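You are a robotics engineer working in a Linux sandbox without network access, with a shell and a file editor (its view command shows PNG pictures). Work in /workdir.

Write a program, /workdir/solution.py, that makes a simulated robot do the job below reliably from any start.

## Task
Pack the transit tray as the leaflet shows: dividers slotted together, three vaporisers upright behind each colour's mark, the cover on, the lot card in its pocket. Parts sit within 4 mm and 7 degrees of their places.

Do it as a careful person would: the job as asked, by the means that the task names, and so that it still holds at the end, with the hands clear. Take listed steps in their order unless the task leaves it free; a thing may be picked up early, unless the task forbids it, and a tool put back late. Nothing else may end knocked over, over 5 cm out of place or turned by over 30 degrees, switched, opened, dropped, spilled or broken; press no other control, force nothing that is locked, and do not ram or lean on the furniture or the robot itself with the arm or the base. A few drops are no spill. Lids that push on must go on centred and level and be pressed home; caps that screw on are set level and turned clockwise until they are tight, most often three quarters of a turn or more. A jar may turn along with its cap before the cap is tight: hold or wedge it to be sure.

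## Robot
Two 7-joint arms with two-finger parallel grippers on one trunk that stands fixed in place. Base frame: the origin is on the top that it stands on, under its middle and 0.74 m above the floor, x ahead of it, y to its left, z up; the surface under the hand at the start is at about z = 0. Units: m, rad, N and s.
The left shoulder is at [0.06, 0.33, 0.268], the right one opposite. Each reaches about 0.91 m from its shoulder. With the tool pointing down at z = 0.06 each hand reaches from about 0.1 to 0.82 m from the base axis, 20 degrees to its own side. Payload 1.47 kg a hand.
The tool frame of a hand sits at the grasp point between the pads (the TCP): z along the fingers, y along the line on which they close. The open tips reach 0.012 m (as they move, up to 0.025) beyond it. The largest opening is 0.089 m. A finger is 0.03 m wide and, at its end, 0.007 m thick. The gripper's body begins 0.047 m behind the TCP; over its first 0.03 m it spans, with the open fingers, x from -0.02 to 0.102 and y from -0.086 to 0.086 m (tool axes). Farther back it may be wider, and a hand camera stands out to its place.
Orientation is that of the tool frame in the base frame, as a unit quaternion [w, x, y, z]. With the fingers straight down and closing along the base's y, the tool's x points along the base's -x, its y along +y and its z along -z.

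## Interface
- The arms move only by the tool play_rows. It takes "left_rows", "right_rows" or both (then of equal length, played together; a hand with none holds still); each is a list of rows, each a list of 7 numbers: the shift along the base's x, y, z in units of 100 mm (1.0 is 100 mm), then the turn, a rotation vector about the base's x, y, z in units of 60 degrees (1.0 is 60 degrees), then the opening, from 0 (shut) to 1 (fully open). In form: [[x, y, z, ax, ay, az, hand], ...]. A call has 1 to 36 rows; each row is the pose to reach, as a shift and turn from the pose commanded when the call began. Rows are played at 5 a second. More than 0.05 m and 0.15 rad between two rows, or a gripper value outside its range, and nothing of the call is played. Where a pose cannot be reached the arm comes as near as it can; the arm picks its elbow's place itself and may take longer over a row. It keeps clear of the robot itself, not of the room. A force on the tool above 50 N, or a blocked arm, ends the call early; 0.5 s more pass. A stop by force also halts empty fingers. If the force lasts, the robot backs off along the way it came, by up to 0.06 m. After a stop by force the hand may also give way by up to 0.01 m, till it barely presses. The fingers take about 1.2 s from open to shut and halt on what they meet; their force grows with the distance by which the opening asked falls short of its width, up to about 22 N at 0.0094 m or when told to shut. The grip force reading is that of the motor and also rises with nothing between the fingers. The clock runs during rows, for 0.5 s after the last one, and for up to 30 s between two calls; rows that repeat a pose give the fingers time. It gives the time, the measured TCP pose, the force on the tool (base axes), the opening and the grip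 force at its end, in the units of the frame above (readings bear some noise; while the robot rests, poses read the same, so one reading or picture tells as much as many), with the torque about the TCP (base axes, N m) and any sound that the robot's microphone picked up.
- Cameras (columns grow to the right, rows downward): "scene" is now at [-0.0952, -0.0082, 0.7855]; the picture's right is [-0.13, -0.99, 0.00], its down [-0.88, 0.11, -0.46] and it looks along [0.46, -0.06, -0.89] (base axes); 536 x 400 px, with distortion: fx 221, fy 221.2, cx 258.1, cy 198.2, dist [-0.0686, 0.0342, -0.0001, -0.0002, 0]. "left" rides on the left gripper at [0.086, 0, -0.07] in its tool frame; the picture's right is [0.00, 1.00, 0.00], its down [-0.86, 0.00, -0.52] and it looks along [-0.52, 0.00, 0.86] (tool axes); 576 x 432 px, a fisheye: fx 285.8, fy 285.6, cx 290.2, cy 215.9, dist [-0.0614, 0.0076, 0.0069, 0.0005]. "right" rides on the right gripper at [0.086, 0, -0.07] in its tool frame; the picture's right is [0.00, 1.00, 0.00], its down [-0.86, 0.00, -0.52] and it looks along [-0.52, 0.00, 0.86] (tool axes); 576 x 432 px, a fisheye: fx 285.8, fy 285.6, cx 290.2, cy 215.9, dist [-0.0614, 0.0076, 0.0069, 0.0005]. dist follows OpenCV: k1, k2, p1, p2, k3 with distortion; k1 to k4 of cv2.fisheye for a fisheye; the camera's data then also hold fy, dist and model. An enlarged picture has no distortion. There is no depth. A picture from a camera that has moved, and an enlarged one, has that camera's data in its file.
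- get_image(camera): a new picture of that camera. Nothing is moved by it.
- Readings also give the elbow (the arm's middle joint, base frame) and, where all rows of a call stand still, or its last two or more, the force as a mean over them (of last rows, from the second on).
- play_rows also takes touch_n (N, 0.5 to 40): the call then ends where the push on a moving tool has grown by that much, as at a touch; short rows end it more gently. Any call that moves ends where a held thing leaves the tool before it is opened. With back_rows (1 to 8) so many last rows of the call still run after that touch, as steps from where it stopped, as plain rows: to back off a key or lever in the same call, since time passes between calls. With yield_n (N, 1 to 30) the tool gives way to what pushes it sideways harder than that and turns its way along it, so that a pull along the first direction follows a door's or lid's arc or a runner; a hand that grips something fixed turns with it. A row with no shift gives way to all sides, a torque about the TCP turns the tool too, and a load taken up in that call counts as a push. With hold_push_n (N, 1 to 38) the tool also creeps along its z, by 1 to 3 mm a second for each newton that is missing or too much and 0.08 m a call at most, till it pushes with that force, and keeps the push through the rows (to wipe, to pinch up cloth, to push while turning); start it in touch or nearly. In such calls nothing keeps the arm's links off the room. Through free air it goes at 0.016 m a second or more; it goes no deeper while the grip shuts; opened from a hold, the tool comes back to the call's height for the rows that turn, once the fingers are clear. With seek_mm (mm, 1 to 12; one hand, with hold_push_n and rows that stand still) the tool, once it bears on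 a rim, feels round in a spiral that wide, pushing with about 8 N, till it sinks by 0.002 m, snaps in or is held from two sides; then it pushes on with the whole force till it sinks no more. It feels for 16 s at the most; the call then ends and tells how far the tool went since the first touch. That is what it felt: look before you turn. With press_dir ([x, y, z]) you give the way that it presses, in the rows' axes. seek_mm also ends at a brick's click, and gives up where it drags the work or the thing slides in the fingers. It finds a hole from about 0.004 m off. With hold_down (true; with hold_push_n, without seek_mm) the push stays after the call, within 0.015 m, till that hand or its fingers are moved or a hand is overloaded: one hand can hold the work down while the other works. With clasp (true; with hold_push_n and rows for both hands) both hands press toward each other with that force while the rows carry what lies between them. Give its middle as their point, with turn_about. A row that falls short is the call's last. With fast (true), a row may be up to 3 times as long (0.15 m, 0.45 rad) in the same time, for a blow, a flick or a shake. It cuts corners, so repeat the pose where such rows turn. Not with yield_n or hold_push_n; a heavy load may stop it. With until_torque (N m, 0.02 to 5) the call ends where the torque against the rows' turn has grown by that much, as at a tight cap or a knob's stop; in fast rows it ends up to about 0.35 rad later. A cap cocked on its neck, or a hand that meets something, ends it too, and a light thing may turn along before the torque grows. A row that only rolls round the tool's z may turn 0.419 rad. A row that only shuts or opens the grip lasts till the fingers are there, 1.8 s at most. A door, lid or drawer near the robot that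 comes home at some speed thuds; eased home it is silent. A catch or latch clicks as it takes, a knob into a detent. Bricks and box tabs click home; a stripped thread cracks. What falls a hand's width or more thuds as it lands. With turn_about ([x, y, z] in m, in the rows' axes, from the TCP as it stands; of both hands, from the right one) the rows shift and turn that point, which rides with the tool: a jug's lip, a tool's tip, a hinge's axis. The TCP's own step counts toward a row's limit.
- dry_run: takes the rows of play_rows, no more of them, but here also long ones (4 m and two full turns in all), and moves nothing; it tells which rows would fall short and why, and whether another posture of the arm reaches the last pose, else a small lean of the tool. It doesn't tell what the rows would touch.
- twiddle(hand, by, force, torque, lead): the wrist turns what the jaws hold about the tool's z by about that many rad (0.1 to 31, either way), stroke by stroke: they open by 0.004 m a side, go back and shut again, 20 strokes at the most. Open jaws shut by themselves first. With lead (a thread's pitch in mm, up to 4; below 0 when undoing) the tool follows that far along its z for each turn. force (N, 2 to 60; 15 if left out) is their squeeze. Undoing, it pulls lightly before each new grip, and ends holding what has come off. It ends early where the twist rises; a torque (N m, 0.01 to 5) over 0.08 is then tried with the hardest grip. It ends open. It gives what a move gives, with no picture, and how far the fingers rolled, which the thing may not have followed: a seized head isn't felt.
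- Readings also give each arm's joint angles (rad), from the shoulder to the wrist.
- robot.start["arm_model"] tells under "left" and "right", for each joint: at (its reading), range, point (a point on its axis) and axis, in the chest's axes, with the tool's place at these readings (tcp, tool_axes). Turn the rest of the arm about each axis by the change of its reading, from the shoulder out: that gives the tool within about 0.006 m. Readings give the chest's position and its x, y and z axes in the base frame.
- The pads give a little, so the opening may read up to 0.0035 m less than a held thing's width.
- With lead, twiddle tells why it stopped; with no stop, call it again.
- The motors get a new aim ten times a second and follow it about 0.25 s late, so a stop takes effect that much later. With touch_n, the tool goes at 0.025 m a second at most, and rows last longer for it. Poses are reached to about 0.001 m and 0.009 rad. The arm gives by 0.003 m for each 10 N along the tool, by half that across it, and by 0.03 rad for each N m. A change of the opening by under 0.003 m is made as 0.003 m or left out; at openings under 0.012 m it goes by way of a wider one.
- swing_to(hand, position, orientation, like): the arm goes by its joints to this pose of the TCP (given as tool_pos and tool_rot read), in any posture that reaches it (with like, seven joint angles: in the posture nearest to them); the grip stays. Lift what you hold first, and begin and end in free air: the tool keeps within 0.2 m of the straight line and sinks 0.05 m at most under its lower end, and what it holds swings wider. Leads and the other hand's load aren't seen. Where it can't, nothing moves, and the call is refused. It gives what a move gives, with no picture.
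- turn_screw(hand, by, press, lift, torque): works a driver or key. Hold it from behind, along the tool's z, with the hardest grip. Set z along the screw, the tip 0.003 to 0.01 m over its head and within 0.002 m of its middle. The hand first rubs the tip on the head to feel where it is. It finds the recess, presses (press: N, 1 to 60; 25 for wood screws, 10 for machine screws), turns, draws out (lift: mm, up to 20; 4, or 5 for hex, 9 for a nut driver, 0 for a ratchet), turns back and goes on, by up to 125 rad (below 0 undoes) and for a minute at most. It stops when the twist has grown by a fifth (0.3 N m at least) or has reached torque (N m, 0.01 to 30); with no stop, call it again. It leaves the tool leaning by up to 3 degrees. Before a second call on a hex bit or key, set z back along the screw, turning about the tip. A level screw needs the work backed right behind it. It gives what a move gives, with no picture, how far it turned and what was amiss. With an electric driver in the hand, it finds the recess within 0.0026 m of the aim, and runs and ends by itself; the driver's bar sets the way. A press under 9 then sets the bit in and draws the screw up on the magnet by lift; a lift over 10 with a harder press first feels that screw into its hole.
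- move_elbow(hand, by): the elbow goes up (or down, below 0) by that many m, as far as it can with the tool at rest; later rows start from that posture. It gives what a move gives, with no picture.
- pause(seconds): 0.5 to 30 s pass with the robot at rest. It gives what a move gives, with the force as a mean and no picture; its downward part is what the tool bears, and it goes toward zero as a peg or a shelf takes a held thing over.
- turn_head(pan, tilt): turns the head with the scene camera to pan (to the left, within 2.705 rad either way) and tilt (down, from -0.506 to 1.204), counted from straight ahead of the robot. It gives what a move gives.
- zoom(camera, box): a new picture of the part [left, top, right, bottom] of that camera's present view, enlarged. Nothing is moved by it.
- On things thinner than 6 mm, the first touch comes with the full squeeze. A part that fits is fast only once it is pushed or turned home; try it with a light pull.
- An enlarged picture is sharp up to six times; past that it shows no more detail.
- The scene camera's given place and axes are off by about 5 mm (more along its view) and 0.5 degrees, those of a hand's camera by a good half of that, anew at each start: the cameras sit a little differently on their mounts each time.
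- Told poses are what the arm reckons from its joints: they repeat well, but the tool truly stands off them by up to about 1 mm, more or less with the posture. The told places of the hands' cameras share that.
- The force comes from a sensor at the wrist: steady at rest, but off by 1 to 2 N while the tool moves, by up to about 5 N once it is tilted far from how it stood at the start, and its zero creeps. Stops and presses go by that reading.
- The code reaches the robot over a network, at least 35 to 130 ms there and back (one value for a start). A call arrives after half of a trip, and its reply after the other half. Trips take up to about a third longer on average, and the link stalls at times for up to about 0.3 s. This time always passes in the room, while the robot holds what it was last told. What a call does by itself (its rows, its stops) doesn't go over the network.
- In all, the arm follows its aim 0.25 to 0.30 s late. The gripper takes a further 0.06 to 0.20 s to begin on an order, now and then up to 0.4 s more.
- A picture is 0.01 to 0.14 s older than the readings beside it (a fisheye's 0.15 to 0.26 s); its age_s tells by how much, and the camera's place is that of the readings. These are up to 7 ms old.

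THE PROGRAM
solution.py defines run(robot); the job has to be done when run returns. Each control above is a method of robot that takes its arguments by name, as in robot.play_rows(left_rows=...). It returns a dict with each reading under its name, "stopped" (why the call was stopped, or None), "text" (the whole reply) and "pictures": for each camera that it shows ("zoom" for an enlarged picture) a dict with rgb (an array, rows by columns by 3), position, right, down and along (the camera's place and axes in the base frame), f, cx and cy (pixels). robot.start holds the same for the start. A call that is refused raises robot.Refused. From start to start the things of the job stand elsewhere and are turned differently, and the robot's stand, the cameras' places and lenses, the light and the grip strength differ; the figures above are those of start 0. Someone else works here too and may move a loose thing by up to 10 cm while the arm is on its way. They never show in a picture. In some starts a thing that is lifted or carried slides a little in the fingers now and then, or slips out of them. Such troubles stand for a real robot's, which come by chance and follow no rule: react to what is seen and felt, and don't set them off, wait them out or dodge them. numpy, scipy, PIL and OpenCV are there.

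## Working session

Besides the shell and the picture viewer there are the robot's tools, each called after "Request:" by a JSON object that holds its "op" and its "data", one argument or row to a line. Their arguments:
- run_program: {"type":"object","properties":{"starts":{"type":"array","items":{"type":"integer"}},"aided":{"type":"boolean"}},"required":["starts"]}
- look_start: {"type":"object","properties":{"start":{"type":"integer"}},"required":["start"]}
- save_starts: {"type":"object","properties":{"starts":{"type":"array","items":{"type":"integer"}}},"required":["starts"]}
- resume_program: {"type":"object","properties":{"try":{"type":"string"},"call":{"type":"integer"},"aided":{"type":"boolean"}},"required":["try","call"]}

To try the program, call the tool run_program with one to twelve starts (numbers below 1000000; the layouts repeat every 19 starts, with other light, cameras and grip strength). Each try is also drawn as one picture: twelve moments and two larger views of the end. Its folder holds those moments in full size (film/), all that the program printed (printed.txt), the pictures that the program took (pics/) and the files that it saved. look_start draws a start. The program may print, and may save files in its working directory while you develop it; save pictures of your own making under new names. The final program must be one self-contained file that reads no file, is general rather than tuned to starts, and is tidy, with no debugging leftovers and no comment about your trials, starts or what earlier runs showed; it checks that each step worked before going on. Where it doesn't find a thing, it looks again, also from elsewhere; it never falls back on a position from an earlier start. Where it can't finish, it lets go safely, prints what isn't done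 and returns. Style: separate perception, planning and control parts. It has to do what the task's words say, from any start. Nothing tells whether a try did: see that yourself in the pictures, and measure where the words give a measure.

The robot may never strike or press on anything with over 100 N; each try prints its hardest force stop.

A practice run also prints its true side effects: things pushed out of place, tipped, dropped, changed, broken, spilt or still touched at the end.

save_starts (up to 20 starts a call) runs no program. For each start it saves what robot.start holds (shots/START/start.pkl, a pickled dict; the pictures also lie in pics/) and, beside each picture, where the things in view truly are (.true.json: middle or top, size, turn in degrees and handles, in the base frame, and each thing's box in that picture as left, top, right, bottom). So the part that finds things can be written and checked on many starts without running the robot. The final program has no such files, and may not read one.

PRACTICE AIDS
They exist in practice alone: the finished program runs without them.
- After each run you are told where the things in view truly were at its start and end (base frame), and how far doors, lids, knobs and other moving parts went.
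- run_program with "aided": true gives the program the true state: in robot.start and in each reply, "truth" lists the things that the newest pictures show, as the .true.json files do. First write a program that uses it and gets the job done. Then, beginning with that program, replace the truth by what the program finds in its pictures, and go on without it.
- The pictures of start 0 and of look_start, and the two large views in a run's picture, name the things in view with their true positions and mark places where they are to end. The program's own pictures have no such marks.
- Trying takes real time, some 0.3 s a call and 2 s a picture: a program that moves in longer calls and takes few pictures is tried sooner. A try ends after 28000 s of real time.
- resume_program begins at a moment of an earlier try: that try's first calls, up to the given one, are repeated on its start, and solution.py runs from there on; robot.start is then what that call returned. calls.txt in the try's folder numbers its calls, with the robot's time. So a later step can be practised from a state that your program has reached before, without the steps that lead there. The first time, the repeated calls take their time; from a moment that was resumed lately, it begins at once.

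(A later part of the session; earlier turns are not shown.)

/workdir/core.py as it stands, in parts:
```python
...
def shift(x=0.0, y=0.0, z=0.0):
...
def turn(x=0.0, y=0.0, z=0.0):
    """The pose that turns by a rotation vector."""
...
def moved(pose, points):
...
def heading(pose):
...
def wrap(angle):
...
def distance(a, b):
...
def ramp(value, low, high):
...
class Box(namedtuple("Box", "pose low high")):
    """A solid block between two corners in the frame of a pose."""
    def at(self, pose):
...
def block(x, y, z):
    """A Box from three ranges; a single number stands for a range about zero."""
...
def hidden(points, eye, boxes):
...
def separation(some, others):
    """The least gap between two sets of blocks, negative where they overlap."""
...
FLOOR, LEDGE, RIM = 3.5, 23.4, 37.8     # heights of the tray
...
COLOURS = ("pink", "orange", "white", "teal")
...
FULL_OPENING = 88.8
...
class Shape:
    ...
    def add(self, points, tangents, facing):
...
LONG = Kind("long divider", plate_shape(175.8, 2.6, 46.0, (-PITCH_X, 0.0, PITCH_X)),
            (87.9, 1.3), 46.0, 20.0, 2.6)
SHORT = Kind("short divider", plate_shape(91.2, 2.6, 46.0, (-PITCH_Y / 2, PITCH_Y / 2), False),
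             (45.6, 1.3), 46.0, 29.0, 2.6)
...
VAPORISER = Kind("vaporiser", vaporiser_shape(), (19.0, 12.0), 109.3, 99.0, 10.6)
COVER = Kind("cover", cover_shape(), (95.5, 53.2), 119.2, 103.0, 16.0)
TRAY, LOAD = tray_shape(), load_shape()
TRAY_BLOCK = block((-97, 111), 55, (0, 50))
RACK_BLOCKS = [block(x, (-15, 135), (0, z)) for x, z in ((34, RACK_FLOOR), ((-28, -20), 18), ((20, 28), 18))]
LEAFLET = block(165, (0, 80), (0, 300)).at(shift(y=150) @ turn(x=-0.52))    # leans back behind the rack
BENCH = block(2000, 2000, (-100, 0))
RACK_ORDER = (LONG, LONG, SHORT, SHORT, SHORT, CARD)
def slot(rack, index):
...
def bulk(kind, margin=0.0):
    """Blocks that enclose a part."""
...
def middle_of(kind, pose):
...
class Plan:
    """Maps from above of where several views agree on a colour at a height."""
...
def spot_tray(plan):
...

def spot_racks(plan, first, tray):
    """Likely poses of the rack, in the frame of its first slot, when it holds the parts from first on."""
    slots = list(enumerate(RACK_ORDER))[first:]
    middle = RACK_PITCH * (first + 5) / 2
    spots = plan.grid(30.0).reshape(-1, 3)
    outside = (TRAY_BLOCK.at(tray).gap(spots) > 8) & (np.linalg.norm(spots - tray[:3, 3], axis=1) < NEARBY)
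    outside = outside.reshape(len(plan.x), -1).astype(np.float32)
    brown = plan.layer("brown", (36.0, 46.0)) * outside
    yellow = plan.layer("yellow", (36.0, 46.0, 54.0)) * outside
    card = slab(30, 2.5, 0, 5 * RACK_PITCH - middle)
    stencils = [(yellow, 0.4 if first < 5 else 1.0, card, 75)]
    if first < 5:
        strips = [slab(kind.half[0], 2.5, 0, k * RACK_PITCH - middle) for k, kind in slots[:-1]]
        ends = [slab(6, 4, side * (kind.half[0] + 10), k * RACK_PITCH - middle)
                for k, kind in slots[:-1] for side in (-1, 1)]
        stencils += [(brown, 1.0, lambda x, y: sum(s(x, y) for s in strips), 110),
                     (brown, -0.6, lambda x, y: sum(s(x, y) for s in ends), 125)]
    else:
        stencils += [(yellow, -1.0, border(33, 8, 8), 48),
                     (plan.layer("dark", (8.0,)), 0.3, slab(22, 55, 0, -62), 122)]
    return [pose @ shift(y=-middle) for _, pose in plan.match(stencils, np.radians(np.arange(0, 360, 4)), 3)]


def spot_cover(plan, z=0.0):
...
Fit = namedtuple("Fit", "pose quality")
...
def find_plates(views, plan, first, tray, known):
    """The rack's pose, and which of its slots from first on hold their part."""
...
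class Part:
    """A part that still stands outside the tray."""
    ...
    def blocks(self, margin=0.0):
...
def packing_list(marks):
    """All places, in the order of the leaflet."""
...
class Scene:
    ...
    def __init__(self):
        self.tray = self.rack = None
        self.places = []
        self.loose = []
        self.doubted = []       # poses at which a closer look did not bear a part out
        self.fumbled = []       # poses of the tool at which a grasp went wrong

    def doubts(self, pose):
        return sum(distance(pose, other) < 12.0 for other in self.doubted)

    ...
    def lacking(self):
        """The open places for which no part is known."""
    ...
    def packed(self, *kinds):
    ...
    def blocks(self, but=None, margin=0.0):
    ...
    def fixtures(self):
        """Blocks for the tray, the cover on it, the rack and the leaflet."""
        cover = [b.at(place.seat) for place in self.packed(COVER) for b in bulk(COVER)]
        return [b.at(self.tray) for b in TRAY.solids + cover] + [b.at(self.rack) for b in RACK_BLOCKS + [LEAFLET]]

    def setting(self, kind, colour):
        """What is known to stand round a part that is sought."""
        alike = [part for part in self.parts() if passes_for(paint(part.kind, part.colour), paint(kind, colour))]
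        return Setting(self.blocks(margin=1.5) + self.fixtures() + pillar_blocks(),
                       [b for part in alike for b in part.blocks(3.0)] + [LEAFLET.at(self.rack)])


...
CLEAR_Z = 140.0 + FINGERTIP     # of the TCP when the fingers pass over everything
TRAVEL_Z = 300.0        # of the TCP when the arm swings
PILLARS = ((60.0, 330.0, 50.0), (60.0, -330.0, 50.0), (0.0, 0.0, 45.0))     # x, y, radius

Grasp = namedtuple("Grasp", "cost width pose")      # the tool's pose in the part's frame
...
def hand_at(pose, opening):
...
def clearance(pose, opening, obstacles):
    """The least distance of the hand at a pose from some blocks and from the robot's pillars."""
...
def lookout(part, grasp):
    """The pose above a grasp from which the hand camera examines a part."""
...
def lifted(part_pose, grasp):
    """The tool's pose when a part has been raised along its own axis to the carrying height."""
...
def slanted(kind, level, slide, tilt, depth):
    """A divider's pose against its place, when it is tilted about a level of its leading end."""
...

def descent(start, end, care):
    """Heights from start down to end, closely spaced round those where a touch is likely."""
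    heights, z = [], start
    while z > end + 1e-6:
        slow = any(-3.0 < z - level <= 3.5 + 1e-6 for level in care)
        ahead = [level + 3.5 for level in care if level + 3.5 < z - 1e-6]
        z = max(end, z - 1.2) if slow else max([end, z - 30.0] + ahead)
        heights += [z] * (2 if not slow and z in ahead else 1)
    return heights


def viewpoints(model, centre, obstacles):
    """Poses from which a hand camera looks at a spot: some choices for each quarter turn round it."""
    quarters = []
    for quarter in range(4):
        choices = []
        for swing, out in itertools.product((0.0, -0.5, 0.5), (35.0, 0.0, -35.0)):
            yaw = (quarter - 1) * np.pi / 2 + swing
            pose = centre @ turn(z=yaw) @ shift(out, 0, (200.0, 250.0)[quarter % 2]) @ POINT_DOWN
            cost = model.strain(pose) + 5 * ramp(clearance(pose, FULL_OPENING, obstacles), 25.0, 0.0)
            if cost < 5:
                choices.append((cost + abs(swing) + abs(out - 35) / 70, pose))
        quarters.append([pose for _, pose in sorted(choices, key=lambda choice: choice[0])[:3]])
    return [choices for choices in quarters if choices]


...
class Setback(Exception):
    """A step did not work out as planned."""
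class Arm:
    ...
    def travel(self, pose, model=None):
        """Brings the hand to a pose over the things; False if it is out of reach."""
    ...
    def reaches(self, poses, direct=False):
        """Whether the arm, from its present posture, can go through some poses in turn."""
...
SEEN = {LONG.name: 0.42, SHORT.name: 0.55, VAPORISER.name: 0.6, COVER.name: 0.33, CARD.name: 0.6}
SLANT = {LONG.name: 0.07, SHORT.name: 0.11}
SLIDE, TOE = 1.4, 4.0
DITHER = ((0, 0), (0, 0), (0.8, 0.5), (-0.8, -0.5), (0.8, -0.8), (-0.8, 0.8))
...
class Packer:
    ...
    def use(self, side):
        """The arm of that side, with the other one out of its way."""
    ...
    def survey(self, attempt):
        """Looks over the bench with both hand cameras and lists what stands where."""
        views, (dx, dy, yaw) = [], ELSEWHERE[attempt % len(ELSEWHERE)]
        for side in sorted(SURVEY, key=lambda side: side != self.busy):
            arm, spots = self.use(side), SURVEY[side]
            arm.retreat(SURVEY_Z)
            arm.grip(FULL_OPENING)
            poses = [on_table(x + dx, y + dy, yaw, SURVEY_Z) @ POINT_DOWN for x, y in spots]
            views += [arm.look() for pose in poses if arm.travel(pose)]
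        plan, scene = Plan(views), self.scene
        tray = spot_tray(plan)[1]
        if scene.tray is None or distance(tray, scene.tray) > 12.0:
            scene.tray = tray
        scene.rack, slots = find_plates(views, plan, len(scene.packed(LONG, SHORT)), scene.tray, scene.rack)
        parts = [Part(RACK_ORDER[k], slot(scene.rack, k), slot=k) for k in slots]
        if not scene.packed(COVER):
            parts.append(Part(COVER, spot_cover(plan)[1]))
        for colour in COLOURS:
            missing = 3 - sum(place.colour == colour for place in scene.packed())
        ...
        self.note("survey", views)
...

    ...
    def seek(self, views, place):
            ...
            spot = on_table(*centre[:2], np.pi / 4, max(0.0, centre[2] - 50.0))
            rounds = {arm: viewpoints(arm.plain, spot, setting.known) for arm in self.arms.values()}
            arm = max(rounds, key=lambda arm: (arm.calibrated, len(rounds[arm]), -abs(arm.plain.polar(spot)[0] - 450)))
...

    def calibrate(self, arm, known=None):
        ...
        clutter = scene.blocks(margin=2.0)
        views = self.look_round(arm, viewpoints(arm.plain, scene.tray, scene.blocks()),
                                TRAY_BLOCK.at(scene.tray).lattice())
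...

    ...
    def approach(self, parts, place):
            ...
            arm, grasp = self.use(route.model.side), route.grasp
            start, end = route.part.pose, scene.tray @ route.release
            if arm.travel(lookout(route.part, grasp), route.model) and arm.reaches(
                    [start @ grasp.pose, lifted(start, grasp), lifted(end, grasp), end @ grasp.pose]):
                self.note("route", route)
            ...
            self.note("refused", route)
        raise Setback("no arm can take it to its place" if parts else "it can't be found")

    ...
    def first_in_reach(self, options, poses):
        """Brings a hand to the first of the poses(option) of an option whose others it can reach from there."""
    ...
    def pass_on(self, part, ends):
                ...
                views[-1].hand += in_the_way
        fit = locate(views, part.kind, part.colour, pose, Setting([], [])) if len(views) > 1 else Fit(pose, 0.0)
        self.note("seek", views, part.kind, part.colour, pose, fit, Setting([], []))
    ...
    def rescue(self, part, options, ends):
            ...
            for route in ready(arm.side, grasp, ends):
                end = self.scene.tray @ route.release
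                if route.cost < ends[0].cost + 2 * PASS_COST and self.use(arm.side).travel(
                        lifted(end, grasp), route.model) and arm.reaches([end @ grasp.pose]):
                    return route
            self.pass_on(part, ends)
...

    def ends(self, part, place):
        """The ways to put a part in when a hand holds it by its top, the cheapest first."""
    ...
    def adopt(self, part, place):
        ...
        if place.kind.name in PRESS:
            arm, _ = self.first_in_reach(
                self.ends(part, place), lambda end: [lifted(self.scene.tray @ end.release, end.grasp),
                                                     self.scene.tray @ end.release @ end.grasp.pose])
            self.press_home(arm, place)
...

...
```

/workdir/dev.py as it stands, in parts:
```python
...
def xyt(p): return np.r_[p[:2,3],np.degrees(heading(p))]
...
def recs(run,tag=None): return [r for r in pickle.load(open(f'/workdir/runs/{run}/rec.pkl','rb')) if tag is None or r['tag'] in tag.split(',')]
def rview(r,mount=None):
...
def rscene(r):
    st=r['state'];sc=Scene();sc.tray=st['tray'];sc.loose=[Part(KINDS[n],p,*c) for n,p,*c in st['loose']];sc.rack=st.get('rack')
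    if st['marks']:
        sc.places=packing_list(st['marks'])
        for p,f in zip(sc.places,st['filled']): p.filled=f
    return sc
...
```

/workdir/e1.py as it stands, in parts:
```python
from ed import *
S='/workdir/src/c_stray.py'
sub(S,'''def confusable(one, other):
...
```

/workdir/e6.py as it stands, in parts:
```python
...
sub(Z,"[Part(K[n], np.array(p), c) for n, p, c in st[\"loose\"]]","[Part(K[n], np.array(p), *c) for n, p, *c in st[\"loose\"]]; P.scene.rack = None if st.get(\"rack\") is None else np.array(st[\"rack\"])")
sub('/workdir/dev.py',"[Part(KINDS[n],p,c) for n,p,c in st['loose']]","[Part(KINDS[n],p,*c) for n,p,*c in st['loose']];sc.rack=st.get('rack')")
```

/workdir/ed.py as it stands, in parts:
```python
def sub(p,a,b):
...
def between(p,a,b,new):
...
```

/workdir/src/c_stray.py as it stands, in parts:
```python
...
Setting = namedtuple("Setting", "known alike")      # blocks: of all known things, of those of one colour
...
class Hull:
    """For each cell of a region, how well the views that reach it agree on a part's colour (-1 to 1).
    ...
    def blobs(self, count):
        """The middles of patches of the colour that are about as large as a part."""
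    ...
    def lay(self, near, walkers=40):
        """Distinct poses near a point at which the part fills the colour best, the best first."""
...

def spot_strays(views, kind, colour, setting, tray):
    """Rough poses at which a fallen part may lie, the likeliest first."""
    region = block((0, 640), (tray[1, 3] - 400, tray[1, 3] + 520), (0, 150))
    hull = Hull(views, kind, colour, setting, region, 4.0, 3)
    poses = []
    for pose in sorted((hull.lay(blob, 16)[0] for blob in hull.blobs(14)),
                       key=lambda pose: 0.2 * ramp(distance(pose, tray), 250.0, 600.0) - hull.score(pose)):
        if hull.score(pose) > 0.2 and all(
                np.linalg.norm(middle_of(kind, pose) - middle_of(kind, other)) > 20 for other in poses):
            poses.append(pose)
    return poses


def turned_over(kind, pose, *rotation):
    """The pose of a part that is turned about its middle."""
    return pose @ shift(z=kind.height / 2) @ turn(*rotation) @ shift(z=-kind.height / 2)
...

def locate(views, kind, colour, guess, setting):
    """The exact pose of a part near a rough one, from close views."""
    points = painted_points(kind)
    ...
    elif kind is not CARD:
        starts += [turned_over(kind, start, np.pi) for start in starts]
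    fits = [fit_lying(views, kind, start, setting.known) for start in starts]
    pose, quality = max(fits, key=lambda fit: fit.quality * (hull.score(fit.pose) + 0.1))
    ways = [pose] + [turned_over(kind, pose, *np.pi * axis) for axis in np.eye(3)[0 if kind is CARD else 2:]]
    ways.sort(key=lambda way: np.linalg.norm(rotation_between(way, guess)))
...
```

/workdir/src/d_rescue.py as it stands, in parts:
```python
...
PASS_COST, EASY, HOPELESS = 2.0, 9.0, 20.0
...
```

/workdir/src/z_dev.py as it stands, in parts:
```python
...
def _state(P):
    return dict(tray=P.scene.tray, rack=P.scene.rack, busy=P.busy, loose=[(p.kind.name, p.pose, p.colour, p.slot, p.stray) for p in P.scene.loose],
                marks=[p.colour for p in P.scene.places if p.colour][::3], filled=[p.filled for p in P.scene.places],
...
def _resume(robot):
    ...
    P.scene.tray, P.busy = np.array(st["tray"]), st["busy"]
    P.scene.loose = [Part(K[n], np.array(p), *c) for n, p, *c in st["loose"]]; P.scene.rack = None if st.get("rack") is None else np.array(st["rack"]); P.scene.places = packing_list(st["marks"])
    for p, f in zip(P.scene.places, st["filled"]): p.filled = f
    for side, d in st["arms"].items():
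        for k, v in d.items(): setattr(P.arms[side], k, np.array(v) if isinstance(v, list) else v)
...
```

View /workdir/v/m.jpg

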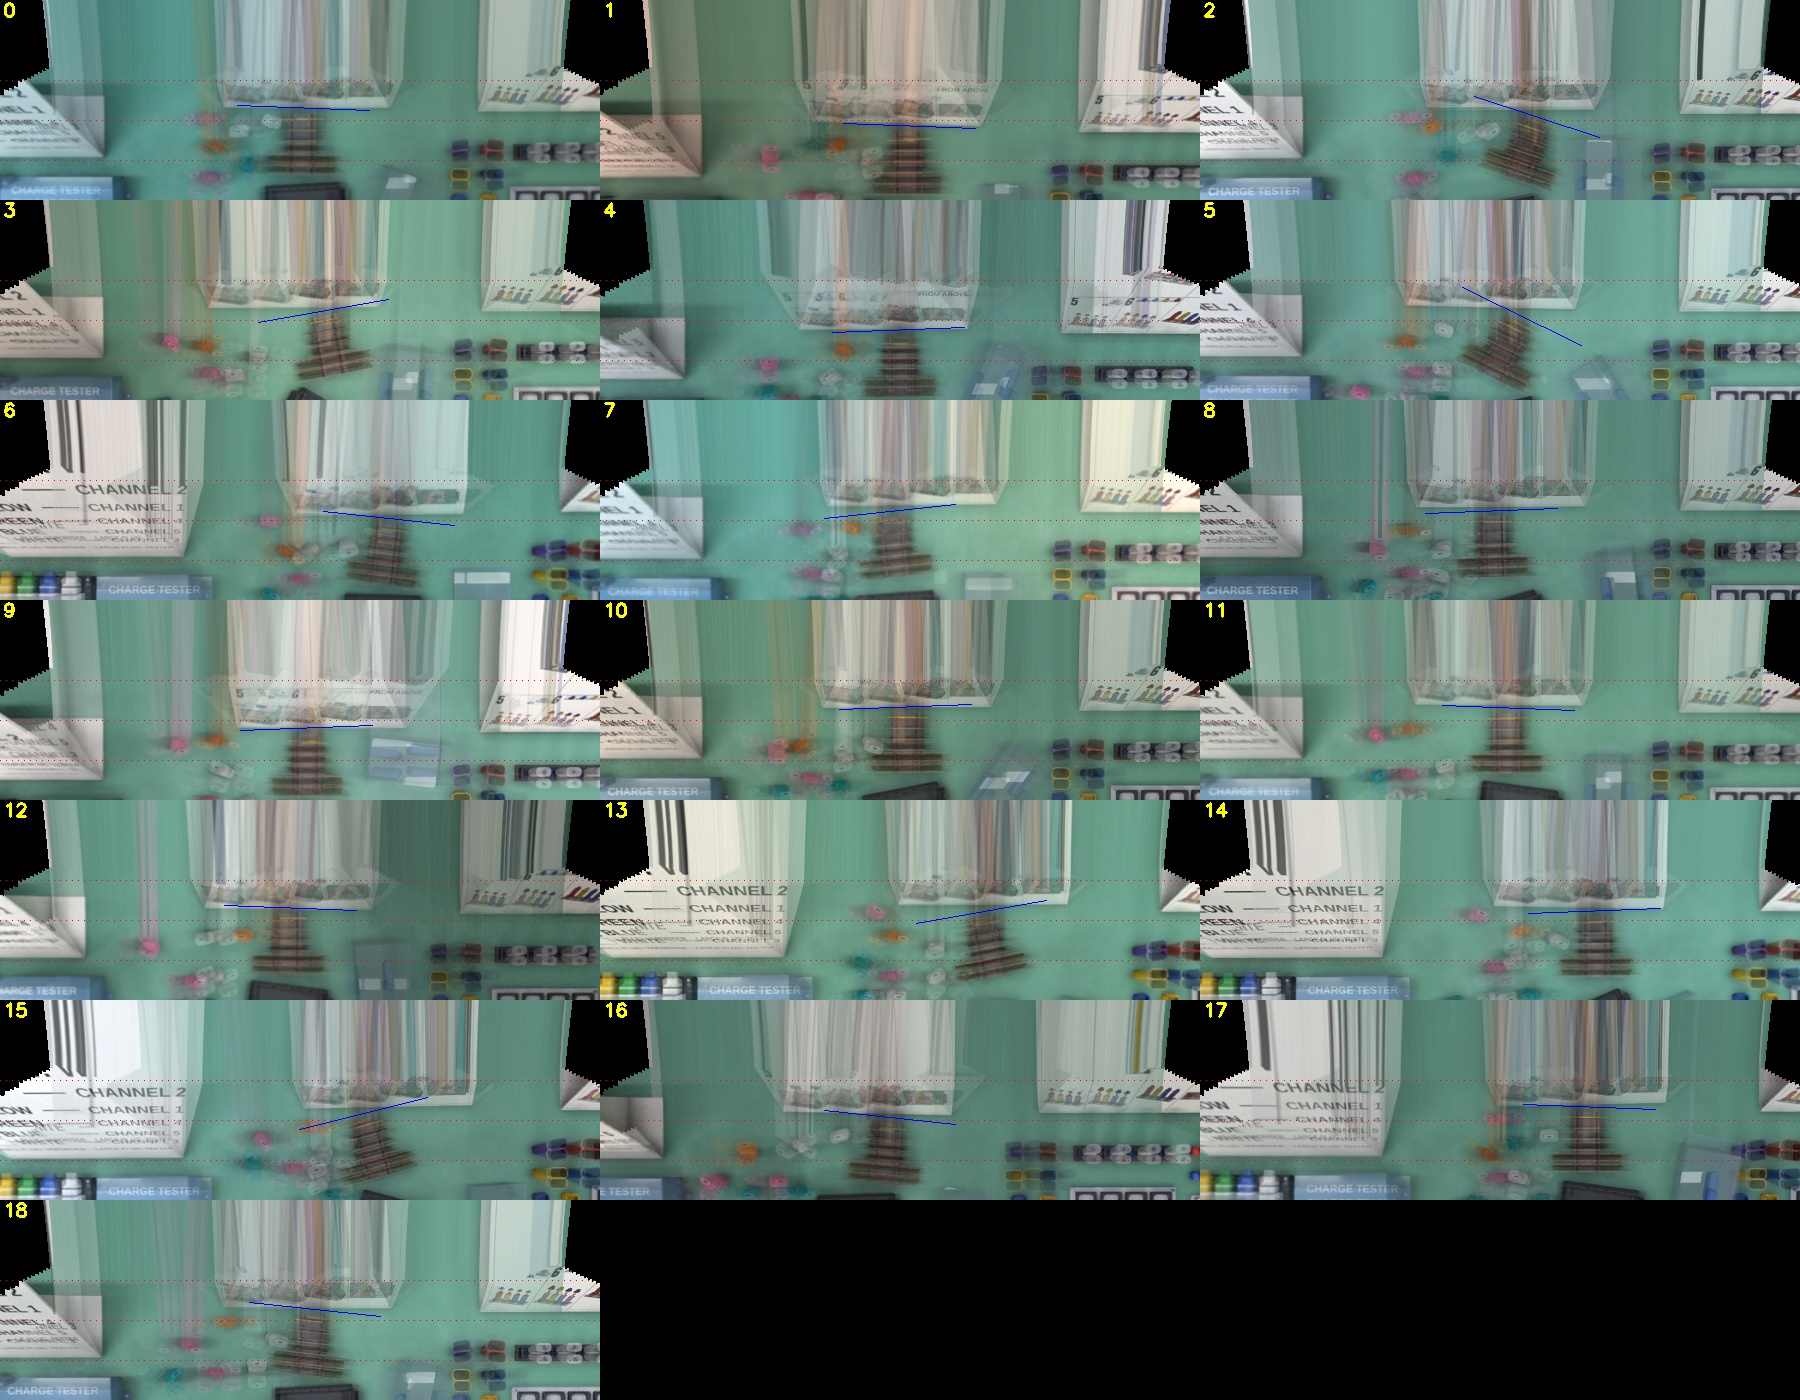

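```bash
cd /workdir; cat > t37.py <<'E'
from dev import *
import itertools
for run in sys.argv[1:]:
    R=recs(run,'survey');calls=sorted(set(r['call'] for r in R));last=None;seen=set()
    for c in calls:
        rr=[r for r in R if r['call']==c];n=sum(rr[0]['state']['filled'])
        if n<16 and c!=calls[0] and len(seen)>1: 
            last=rr[0]['state']['tray'];continue
        if (n in seen and n<17) : continue
        seen.add(n)
        plan=Plan([rview(r) for r in rr]);s,p=spot_tray(plan);s2,p2=spot_cover(plan,LEDGE);s3,p3=spot_cover(plan)
        print(run,c,n,'tray %.2f'%s,xyt(p).round(),'cover on %.2f'%s2,xyt(p2).round(),'off %.2f'%s3,xyt(p3).round(),flush=True)
E
python3 t37.py 027_start1 027_start4 027_start13 027_start15 027_start5 2>&1 | cut -c1-170
```

```text
027_start1 30 0 tray 0.85 [ 225.  -45. -100.] cover on 0.61 [ 252. -322.  176.] off 1.11 [ 242. -318.    0.]
027_start1 500 13 tray 0.60 [ 225.  -45. -100.] cover on 0.70 [ 250. -318.  172.] off 1.10 [ 242. -315.    0.]
027_start1 752 17 tray 0.24 [ 228.  -48. -100.] cover on 1.02 [222. -45.  80.] off 0.73 [215. -42.  80.]
027_start1 779 17 tray 0.23 [ 228.  -45. -100.] cover on 1.03 [222. -45.  80.] off 0.78 [212. -45.  80.]
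027_start1 806 17 tray 0.27 [ 228.  -48. -100.] cover on 1.04 [222. -45.  80.] off 0.80 [215. -45.  80.]
027_start1 833 17 tray 0.24 [ 228.  -48. -100.] cover on 1.02 [222. -45.  80.] off 0.73 [215. -42.  80.]
027_start1 860 17 tray 0.24 [ 228.  -48. -100.] cover on 1.02 [222. -45.  80.] off 0.74 [215. -42.  80.]
027_start1 887 17 tray 0.22 [ 228.  -45. -100.] cover on 1.02 [225. -45.  80.] off 0.78 [212. -45.  80.]
027_start1 914 17 tray 0.27 [ 228.  -48. -100.] cover on 1.04 [222. -45.  80.] off 0.80 [215. -45.  80.]
027_start4 30 0 tray 0.88 [225. -35. -92.] cover on 0.56 [ 342. -275.  148.] off 1.17 [ 340. -278.  160.]
027_start4 256 4 tray 0.71 [230. -35. -92.] cover on 0.65 [ 345. -275.  152.] off 1.18 [ 342. -278.  160.]
027_start4 726 17 tray 0.24 [230. -38. -92.] cover on 1.03 [230. -38.  88.] off 0.73 [220. -40.  88.]
027_start4 753 17 tray 0.22 [ 225. -628.  -92.] cover on 1.01 [230. -38.  84.] off 0.76 [220. -32.  88.]
027_start4 788 17 tray 0.23 [ 402. -635.   92.] cover on 1.06 [230. -38.  88.] off 0.81 [222. -38.  88.]
027_start4 905 17 tray 0.25 [230. -38. -92.] cover on 1.03 [230. -38.  88.] off 0.73 [220. -40.  88.]
027_start4 980 18 tray 0.25 [230. -38. -92.] cover on 1.02 [230. -38.  88.] off 0.73 [220. -40.  88.]
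027_start13 30 0 tray 0.84 [ 238. -242.  -88.] cover on 0.94 [ 220. -478.  168.] off 1.14 [ 208. -482.  168.]
027_start13 145 1 tray 0.81 [ 238. -242.  -88.] cover on 0.95 [ 218. -475.  168.] off 1.15 [ 208. -480.  168.]
027_start13 1277 18 tray 0.23 [310. 562. -92.] cover on 1.04 [ 240. -242.   92.] off 0.80 [ 232. -248.   96.]
027_start13 1306 18 tray 0.24 [310. 562. -88.] cover on 1.01 [ 240. -240.   92.] off 0.73 [ 230. -240.   96.]
027_start13 1337 18 tray 0.19 [-10. -70.  72.] cover on 1.07 [ 240. -242.   92.] off 0.86 [ 232. -242.   92.]
027_start13 1375 18 tray 0.22 [310. 562. -88.] cover on 1.04 [ 240. -242.   92.] off 0.79 [ 232. -248.   96.]
027_start13 1402 18 tray 0.23 [310. 562. -88.] cover on 1.04 [ 240. -242.   92.] off 0.79 [ 232. -248.   96.]
027_start13 1429 18 tray 0.24 [310. 562. -88.] cover on 1.00 [ 240. -240.   92.] off 0.73 [ 230. -240.   96.]
027_start13 1456 18 tray 0.20 [-10. -70.  72.] cover on 1.06 [ 240. -242.   92.] off 0.85 [ 232. -242.   92.]
027_start15 29 0 tray 0.87 [ 240. -285. -104.] cover on 1.03 [ 248. -515.    4.] off 1.19 [ 238. -522.    4.]
027_start15 179 2 tray 0.77 [ 242. -290. -104.] cover on 1.02 [ 252. -515.    4.] off 1.18 [ 242. -525.    4.]
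027_start15 886 17 tray 0.21 [-10. -62.  76.] cover on 1.01 [ 248. -290.   76.] off 0.64 [ 240. -295.   76.]
027_start15 928 17 tray 0.22 [308. 565. -88.] cover on 1.01 [ 248. -290.   76.] off 0.69 [ 238. -288.   80.]
027_start15 1049 17 tray 0.22 [ 250. -292. -104.] cover on 1.03 [ 248. -292.   76.] off 0.73 [ 240. -295.   76.]
027_start15 1120 18 tray 0.21 [ 248. -302.   72.] cover on 1.01 [ 248. -290.   76.] off 0.65 [ 240. -295.   76.]
027_start5 30 0 tray 0.83 [232. -50. -76.] cover on 0.75 [ 308. -310.   36.] off 1.15 [ 302. -310.   32.]
027_start5 219 3 tray 0.74 [232. -55. -76.] cover on 0.69 [ 308. -312.   40.] off 1.17 [ 302. -312.   32.]
```

```bash
cd /workdir; sed -n '/^\[ 259 /,/^\[ 330 /p' runs/027_start13/log.txt | cut -c1-200 | head -24; echo ...; grep -n "DROPPED" runs/027_start13/log.txt; sed -n '/DROPPED.*vaporiser/,/^\[ 720 /p' runs/027_start13/log.txt | cut -c1-230 | head -30; ls runs/027_start13/o07*seek* runs/027_start13/o06*seek*
```

```text
[ 259  442.6] seek  long divider 4 mid [ 252.3 -243.6   21.9] z [0.01, 0.0, 1.0] from guess 29 mm 0 deg q 0.00 ('TRUE', [-0.3, -0.4, 5.1], 'tilt', 0, 'vs 0')
[ 284  476.6] seek  long divider 4 mid [ 371.1 -272.    27.1] z [0.0, -0.0, 1.0] from guess 2 mm 2 deg q 0.89 ('TRUE', [-0.1, 0.0, -0.1], 'tilt', 0, 'vs 0')
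[ 284  476.6] ===== long divider
[ 284  476.6] stray long divider 88 0.9 inf
[ 289  492.3] lift right 0.0 cost 0.9 w 2.6 gape 2.6 at [ 371.1 -272.   101. ] z 49 tilt 0 tips [ 0. -0. 20.] dir [ 0. -0. -1.]
[ 293  502.3] gripped 2.4 25.1 [0.2 0.4 0.6]
[ 296  508.0] REFUSED swing_to it found no way there; nothing moved
[ 302  519.1] DRY ['right_rows'] right hand would fall short: row 2 (row 2: the arm would meet the robot's body; short by 0.004 m and 0.0 rad; another posture of the arm reaches the last pose)
[ 303  521.0] REFUSED swing_to it found no way there; nothing moved
[ 311  533.4] sight hold [ 0.  0.  0. -0. -0.  0.] q 0.81 tray [ 0.  -0.2 -0. ] q 0.78
[ 315  539.9] sight hold [ 0.  0.  0. -0. -0.  0.] q 0.75 tray [-0.1  0.1  0. ] q 0.89
[ 318  545.1]   toe  at [-1.4  0.3 33.2  0.   4.   0.3] F [ 0.4 -0.2  1. ] T [0.3 6.  0. ] w 2.4
[ 319  546.6]   slid  at [ 0.4  0.4 33.3  0.   4.1  0.3] F [-3.3 -0.4  2.1] T [-0.6  7.  -2. ] w 2.4
[ 320  549.8]   heel  at [ 1.6 -0.1 27.2  0.2 -0.   0. ] F [-1.1 -0.   0.8] T [0.5 9.  1. ] w 2.4
[ 321  552.9]   lowered STOP at [-0.1 -0.3  0.2  0.1  0.1  0. ] F [ 0.7 -0.1  1.7] T [ 3.6 10.8  2. ] w 2.4
[ 326  565.2] pressed True 0.2 [0.  0.8 1.5]
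[ 329  567.9] confirm [-1.4 -0.1 -0. ] q 0.90
[ 329  567.9] ===== short divider
[ 334  577.0] route right 2.8 cost 0.9 w 2.6 grasp [ 419.3 -268.2  -79.2] tilt 0 
[ 337  580.1] examine  short divider [ 419.  -267.7  -79.2] moved [-0.3  0.5 -0. ] q 0.91
[ 340  588.9] gripped 2.4 24.7 [-0.2  0.5  0.7]
[ 344  595.9] sight hold [-0.1  0.  -0.   0.   0.   0. ] q 0.98 tray [-0.7 -0.3 -0. ] q 0.83
[ 348  602.0] sight hold [-0.   0.1  0.  -0.   0.  -0.1] q 0.93 tray [-0.6  0.  -0. ] q 0.80
[ 351  609.0]   toe  at [-1.   0.1 14.  -0.1  6.2 -0.1] F [0.2 0.4 1. ] T [-6.3 -4.7  1. ] w 2.4
...
21:[ 117  196.2] DROPPED long divider at [ 371.5 -271.7  155.1]
130:[ 595 1057.6] DROPPED orange vaporiser at [ 343.9 -153.3  155.1]
256:[1249 2266.3] DROPPED lot card at [ 333.8 -328.8  152.5]
[ 595 1057.6] DROPPED orange vaporiser at [ 343.9 -153.3  155.1]
[ 595 1057.6] SETBACK practice drop
[ 623 1089.3] survey 8 tray [ 241.7 -242.3  -87.1] l(490,-255) c(208,-480) o(147,-48) w(313,-19) w(430,-141) t(391,47) t(314,42) t(279,-104)
[ 648 1144.4] seek orange vaporiser 4 mid [ 326.9 -207.1   11.7] z [-0.16, -0.99, -0.0] from guess 1 mm 20 deg q 0.76 ('TRUE', [0.1, 0.1, 0.3], 'tilt', 90, 'vs 90')
[ 673 1182.3] seek white vaporiser 4 mid [ 408.1 -101.5   11.9] z [0.77, 0.63, -0.0] from guess 3 mm 20 deg q 0.66 ('TRUE', [-0.1, -0.5, 0.1], 'tilt', 90, 'vs 90')
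[ 673 1182.3] ===== orange vaporiser
[ 673 1182.3] stray orange vaporiser 0 inf 22.3
[ 673 1182.3] stray white vaporiser 10 10.0 inf
[ 678 1208.2] route right 0.0 cost 0.1 w 10.6 grasp [146.7 -47.9  72.2] tilt 0 
[ 681 1211.3] examine orange vaporiser [143.7 -49.2  73.6] moved [-2.9 -1.3  1.4] q 0.93
[ 684 1217.3] gripped 10.8 27.7 [-0.5  0.4  0.2]
[ 688 1223.1] sight hold [ 0.3 -0.4  0.  -0.2 -0.  -0.1] q 0.87 tray [-0.3  0.1 -0. ] q 0.71
[ 690 1234.1]   lowered STOP at [ 0.4 -0.7  0.7 -0.1  0.   0.1] F [0.  0.2 1. ] T [1.1 1.9 0. ] w 10.8
[ 694 1237.8] confirm [ 0.7 -0.2 -0. ] q 0.93
[ 694 1237.8] ===== orange vaporiser
[ 694 1237.8] stray orange vaporiser 0 inf 23.0
[ 694 1237.8] stray white vaporiser 10 10.0 inf
[ 699 1263.3] route right 2.8 cost 0.8 w 10.6 grasp [ 430.  -141.2  -84.2] tilt 0 
[ 702 1265.9] examine white vaporiser [ 430.3 -140.7  -79.8] moved [0.3 0.6 4.4] q 0.92
[ 705 1272.0] gripped 10.8 27.6 [-0.4  0.3  0.4]
[ 709 1277.8] sight hold [-0.4 -0.   0.1 -0.  -0.   0. ] q 0.92 tray [0.2 0.1 0. ] q 0.72
[ 711 1288.6]   lowered STOP at [-0.5 -0.9  0.5 -0.3  0.   0.2] F [-0.3 -0.3  1. ] T [-0.2 -5.  -1. ] w 10.8
[ 715 1292.2] confirm [-0.6 -0.9  0.3] q 0.92
[ 715 1292.2] ===== orange vaporiser
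[ 715 1292.2] stray orange vaporiser 0 inf 22.6
[ 715 1292.2] stray white vaporiser 85 6.3 inf
[ 720 1311.7] lift right 0.0 cost 6.3 w 38.0 gape 38.0 at [ 376.7 -127.3   39.4] z 29 tilt 0 tips [ 0.   7.8 14. ] dir [0. 1. 0.]
runs/027_start13/o0648_seek110.jpg
runs/027_start13/o0648_seek111.jpg
runs/027_start13/o0648_seek112.jpg
runs/027_start13/o0648_seek113.jpg
runs/027_start13/o0673_seek114.jpg
runs/027_start13/o0673_seek115.jpg
runs/027_start13/o0673_seek116.jpg
runs/027_start13/o0673_seek117.jpg
runs/027_start13/o0743_seek127.jpg
runs/027_start13/o0743_seek128.jpg
runs/027_start13/o0743_seek129.jpg
runs/027_start13/o0761_seek130.jpg
runs/027_start13/o0761_seek131.jpg
runs/027_start13/o0761_seek132.jpg
```

```bash
cd /workdir; cp -r src v/src_pre_boards; cat > e40.py <<'E'
from ed import *
S,R='/workdir/src/c_stray.py','/workdir/src/d_rescue.py'
sub(B,'''LEAFLET = block(165, (0, 80), (0, 300)).at(shift(y=150) @ turn(x=-0.52))    # leans back behind the rack
''','''RACK_END = 150.0
BOARDS = [block((0, 150), y, (0, 300)).at(shift(x) @ turn(y=0.52))      # lean back; from the rack's far end
          for x, y in ((0.0, (-1000, 260)), (-130.0, (440, 1000)))]
''')
sub(C,'''def spot_racks(plan''','''def find_tray(plan, known, covered):
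    """The tray's pose, which goes by the handle once the cover is on, and stays as known while it is hidden."""
    score, tray = spot_cover(plan, LEDGE) if covered else spot_tray(plan)
    if known is None:
        return tray
    if covered and abs(wrap(heading(tray) - heading(known))) > np.pi / 2:
        tray = tray @ turn(z=np.pi)
    return tray if score > 0.4 and 12.0 < distance(tray, known) < 200.0 else known


def spot_racks(plan''')
sub(D,'''        self.tray = self.rack = None
''','''        self.tray = self.rack = None
        self.boards = []
''')
sub(D,'''        """Blocks for the tray, the cover on it, the rack and the leaflet."""
        cover = [b.at(place.seat) for place in self.packed(COVER) for b in bulk(COVER)]
        return [b.at(self.tray) for b in TRAY.solids + cover] + [b.at(self.rack) for b in RACK_BLOCKS + [LEAFLET]]
''','''        """Blocks for the tray, the cover on it, the rack and the boards."""
        cover = [b.at(place.seat) for place in self.packed(COVER) for b in bulk(COVER)]
        return [b.at(self.tray) for b in TRAY.solids + cover] + [b.at(self.rack) for b in RACK_BLOCKS] + self.boards
''')
sub(D,'''                       [b for part in alike for b in part.blocks(3.0)] + [LEAFLET.at(self.rack)])''',
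'''                       [b for part in alike for b in part.blocks(3.0)] + self.boards)''')
sub(D,'''    def doubts(self, pose):''','''    def set_rack(self, pose):
        self.rack = pose
        self.boards = self.boards or [b.at(shift(*moved(pose, (0, RACK_END, 0)))) for b in BOARDS]

    def doubts(self, pose):''')
sub(D,'''5 * ramp(clearance(pose, FULL_OPENING, obstacles), 25.0, 0.0)
            if cost < 5:''','''5 * ramp(clearance(pose, FULL_OPENING, obstacles), 25.0, 0.0)
            if cost < 5 and separation(hand_at(pose, FULL_OPENING), boards) > 35.0:''')
sub(D,'def viewpoints(model, centre, obstacles):','def viewpoints(model, centre, obstacles, boards):')
sub(F,'viewpoints(arm.plain, spot, setting.known) for','viewpoints(arm.plain, spot, setting.known, scene.boards) for')
sub(F,'viewpoints(arm.plain, scene.tray, scene.blocks()),','viewpoints(arm.plain, scene.tray, scene.blocks(), scene.boards),')
between(F,'''        tray = spot_tray(plan)[1]''','''        for colour in COLOURS:''','''        scene.tray = find_tray(plan, scene.tray, bool(scene.packed(COVER)))
        rack, slots = find_plates(views, plan, len(scene.packed(LONG, SHORT)), scene.tray, scene.rack)
        if not scene.places:
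            scene.set_rack(rack)
        parts = [Part(RACK_ORDER[k], slot(rack, k), slot=k) for k in slots]
        cover = Part(COVER, spot_cover(plan)[1])
        if not scene.packed(COVER) and separation(cover.blocks(), [TRAY_BLOCK.at(scene.tray)]) > -10.0:
            parts.append(cover)
''')
sub(D,'''    def set_rack(self, pose):
        self.rack = pose
        self.boards = self.boards or [b.at(shift(*moved(pose, (0, RACK_END, 0)))) for b in BOARDS]
''','''    def furnish(self, rack):
        """Notes the rack, and the boards that stand behind it."""
        self.rack, self.boards = rack, [b.at(shift(*moved(rack, (0, RACK_END, 0)))) for b in BOARDS]
''')
sub(F,'scene.set_rack(rack)','scene.furnish(rack)')
sub(F,'''        raise Setback("no arm can take it to its place" if parts else "it can't be found")''',
'''        scene.doubted += [part.pose for part in parts]
        raise Setback("no arm can take it to its place" if parts else "it can't be found")''')
# reach checks
sub(F,'''            start, end = route.part.pose, scene.tray @ route.release
            if arm.travel(lookout(route.part, grasp), route.model) and arm.reaches(
                    [start @ grasp.pose, lifted(start, grasp), lifted(end, grasp), end @ grasp.pose]):''',
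'''            way_out = [route.part.pose @ grasp.pose, lifted(route.part.pose, grasp)]
            if arm.travel(lookout(route.part, grasp), route.model) and arm.reaches(
                    way_out + way_down(scene.tray, route)):''')
sub(F,'''                end = self.scene.tray @ route.release
                if route.cost < ends[0].cost + 2 * PASS_COST and self.use(arm.side).travel(
                        lifted(end, grasp), route.model) and arm.reaches([end @ grasp.pose]):
                    return route''','''                above, *others = way_down(self.scene.tray, route)
                if route.cost < ends[0].cost + 2 * PASS_COST and self.use(arm.side).travel(
                        above, route.model) and arm.reaches(others):
                    return route''')
sub(F,'''            arm, _ = self.first_in_reach(
                self.ends(part, place), lambda end: [lifted(self.scene.tray @ end.release, end.grasp),
                                                     self.scene.tray @ end.release @ end.grasp.pose])''',
'''            arm, _ = self.first_in_reach(self.ends(part, place), lambda end: way_down(self.scene.tray, end))''')
sub(F,'''SLANT = {LONG.name: 0.07, SHORT.name: 0.11}
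''','')
sub(D,'''def descent(start''','''def way_down(tray, route):
    """The poses that the tool goes through as it puts a part in."""
    end, kind = tray @ route.release, route.part.kind
    slants = [end @ slanted(kind, 0.0, 0.0, SLANT[kind.name], -25.0)] if kind.name in SLANT else []
    return [lifted(end, route.grasp)] + [pose @ route.grasp.pose for pose in slants + [end]]


def descent(start''')
sub(D,'''TRAVEL_Z = 300.0        # of the TCP when the arm swings
''','''TRAVEL_Z = 300.0        # of the TCP when the arm swings
SLANT = {LONG.name: 0.07, SHORT.name: 0.11}     # at which a divider enters its grooves
''')
# strays on top of the load
between(S,'def spot_strays','def turned_over','''def spot_strays(views, kind, colour, setting, tray):
    """Rough poses at which a fallen part may lie, on the bench or on the tray's load, the likeliest first."""
    x, y = tray[:2, 3]
    found, poses = [], []
    for region, count in ((block((0, 640), (y - 400, y + 520), (0, 150)), 14),
                          (block((x - 130, x + 130), (y - 150, y + 150), (110, 240)), 1)):
        hull = Hull(views, kind, colour, setting, region, 4.0, 3)
        found += [Fit(pose, hull.score(pose)) for pose in (hull.lay(blob, 16)[0] for blob in hull.blobs(count))]
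    for pose, score in sorted(found, key=lambda fit: 0.2 * ramp(distance(fit.pose, tray), 250.0, 600.0) - fit.quality):
        if score > 0.2 and all(np.linalg.norm(middle_of(kind, pose) - middle_of(kind, other)) > 20 for other in poses):
            poses.append(pose)
    return poses


''')
sub(S,'''def locate(views, kind, colour, guess, setting):
    """The exact pose of a part near a rough one, from close views."""''','''def locate(views, kind, colour, guess, setting, in_hand=False):
    """The exact pose of a part near a rough one, from close views."""''')
sub(S,'''        starts += [turned_over(kind, start, np.pi) for start in starts]
''','''        starts += [turned_over(kind, start, np.pi) for start in starts]
    if kind is VAPORISER and in_hand:       # it can't have turned end over end
        starts = [start for start in starts if start[:3, 2] @ guess[:3, 2] > 0.5]
''')
sub(F,'''fit = locate(views, part.kind, part.colour, pose, Setting([], [])) if len(views) > 1 else Fit(pose, 0.0)''',
'''fit = locate(views, part.kind, part.colour, pose, Setting([], []), True) if len(views) > 1 else Fit(pose, 0.0)''')
sub(Z,'''rack=P.scene.rack, busy''','''rack=P.scene.rack, boards=[tuple(b) for b in P.scene.boards], busy''')
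sub(Z,'''; P.scene.places = packing_list(st["marks"])''','''; P.scene.places = packing_list(st["marks"])
    if st.get("boards"): P.scene.boards = [Box(*map(np.array, b)) for b in st["boards"]]
    elif P.scene.rack is not None: P.scene.furnish(P.scene.rack)''')
sub('/workdir/dev.py',"sc.rack=st.get('rack')","sc.rack=st.get('rack')\n    if st.get('boards'): sc.boards=[Box(*b) for b in st['boards']]\n    elif sc.rack is not None: sc.furnish(sc.rack)")
E
python3 e40.py && ./build.sh && cat t32.py && cat > t38.py <<'E'
from dev import *
for a in sys.argv[1:]:
    run,call=a.split('@');rr=[r for r in recs(run,'survey') if r['call']==int(call)]
    sc=rscene(rr[0]);views=[rview(r) for r in rr]
    for place in sc.lacking():
        t=time.time();g=spot_strays(views,place.kind,place.colour,sc.setting(place.kind,place.colour),sc.tray)
        print(a,place,'%.0fs'%(time.time()-t),[middle_of(place.kind,p).round().astype(int).tolist() for p in g],flush=True)
E
python3 t38.py 027_start6@623 027_start6@683 027_start6@888 027_start13@623
```

```text
2466 solution.py
# finder on all recorded surveys with a stray
from dev import *
from t26 import CASES
T={'015_start38':(204,-2,13),'016_start75':(430,45,11),'010_start20':(369,-67,36),'010_start26':(273,-42,45),'010_start36':(376,-278,22)}
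def cases():
    for run,call,kind,col in CASES:
        R=recs(run,'survey');calls=sorted(set(r['call'] for r in R));r0=[r for r in R if r['call']==calls[0]];V0=[rview(r) for r in r0];s0=rscene(r0[0])
        rack=spot_racks(Plan(V0),0,s0.tray)[0]
        rs=[r for r in R if r['call']==call];sc=rscene(rs[0]);first=len(sc.packed(LONG,SHORT));sc.rack=rack
        sc.loose=[p for p in sc.loose if p.kind in(VAPORISER,COVER)]+[Part(RACK_ORDER[k],slot(rack,k)) for k in range(first+(kind is not VAPORISER),6)]
        yield run,rs,sc,kind,col,T[run]
    for run,after,kind,col,at in (('021_start0',147,LONG,'',(352,-63,23)),('021_start0',331,SHORT,'',(383,-77,20)),('021_start0',527,VAPORISER,'pink',(350,46,19)),('021_start14',133,LONG,'',(335,-306,16)),('021_start9',147,LONG,'',(303,-72,13)),('021_start3',125,LONG,'',(341,-119,23))):
        R=recs(run,'survey');call=max(r['call'] for r in R if r['call']<after);rs=[r for r in R if r['call']==call]
        yield run,rs,rscene(rs[0]),kind,col,at
if __name__=='__main__':
    if not os.path.exists('find.pkl'):
        pickle.dump([(run,rs,dict(state=dict(tray=sc.tray,rack=sc.rack,loose=[(p.kind.name,p.pose,p.colour,p.slot,p.stray) for p in sc.loose],marks=[p.colour for p in sc.places if p.colour][::3],filled=[p.filled for p in sc.places])),k.name,c,at) for run,rs,sc,k,c,at in cases()],open('find.pkl','wb'))
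    for run,rs,st,k,col,at in pickle.load(open('find.pkl','rb')):
        sc=rscene(st);kind=KINDS[k];V=[rview(r) for r in rs];S=sc.setting(kind,col);t=time.time()
        region=block((0,640),(sc.tray[1,3]-400,sc.tray[1,3]+520),(0,150));H=Hull(V,kind,col,S,region,4.0,3)
        B=list(H.blobs(14));P=[H.lay(b,16)[0] for b in B]
        print(run,k,' '.join('%s%.2f'%('*' if np.linalg.norm(middle_of(kind,p)-at)<25 else '',H.score(p)) for p in P),'%.0fs'%(time.time()-t),flush=True)
027_start6@623 white vaporiser 6s [[120, -309, 65], [292, -241, 169], [404, -274, 17], [288, -239, 94], [138, 241, 94], [105, 237, 84], [330, 239, 94]]
027_start6@683 white vaporiser 6s [[292, -240, 169], [122, -303, 93], [396, -272, 17], [286, -239, 94], [117, 237, 58], [135, 239, 78], [72, 233, 45], [335, 244, 87]]
027_start6@888 white vaporiser 6s [[168, -329, 21], [127, -308, 54], [216, -374, 220], [403, -274, 17], [142, 237, 99], [111, 241, 97], [330, 240, 94]]
027_start13@623 orange vaporiser 4s [[327, -207, 12]]
027_start13@623 white vaporiser 6s [[408, -100, 14], [120, -313, 66], [124, -324, 185], [421, -255, 21], [119, 243, 101], [142, 237, 96]]
```

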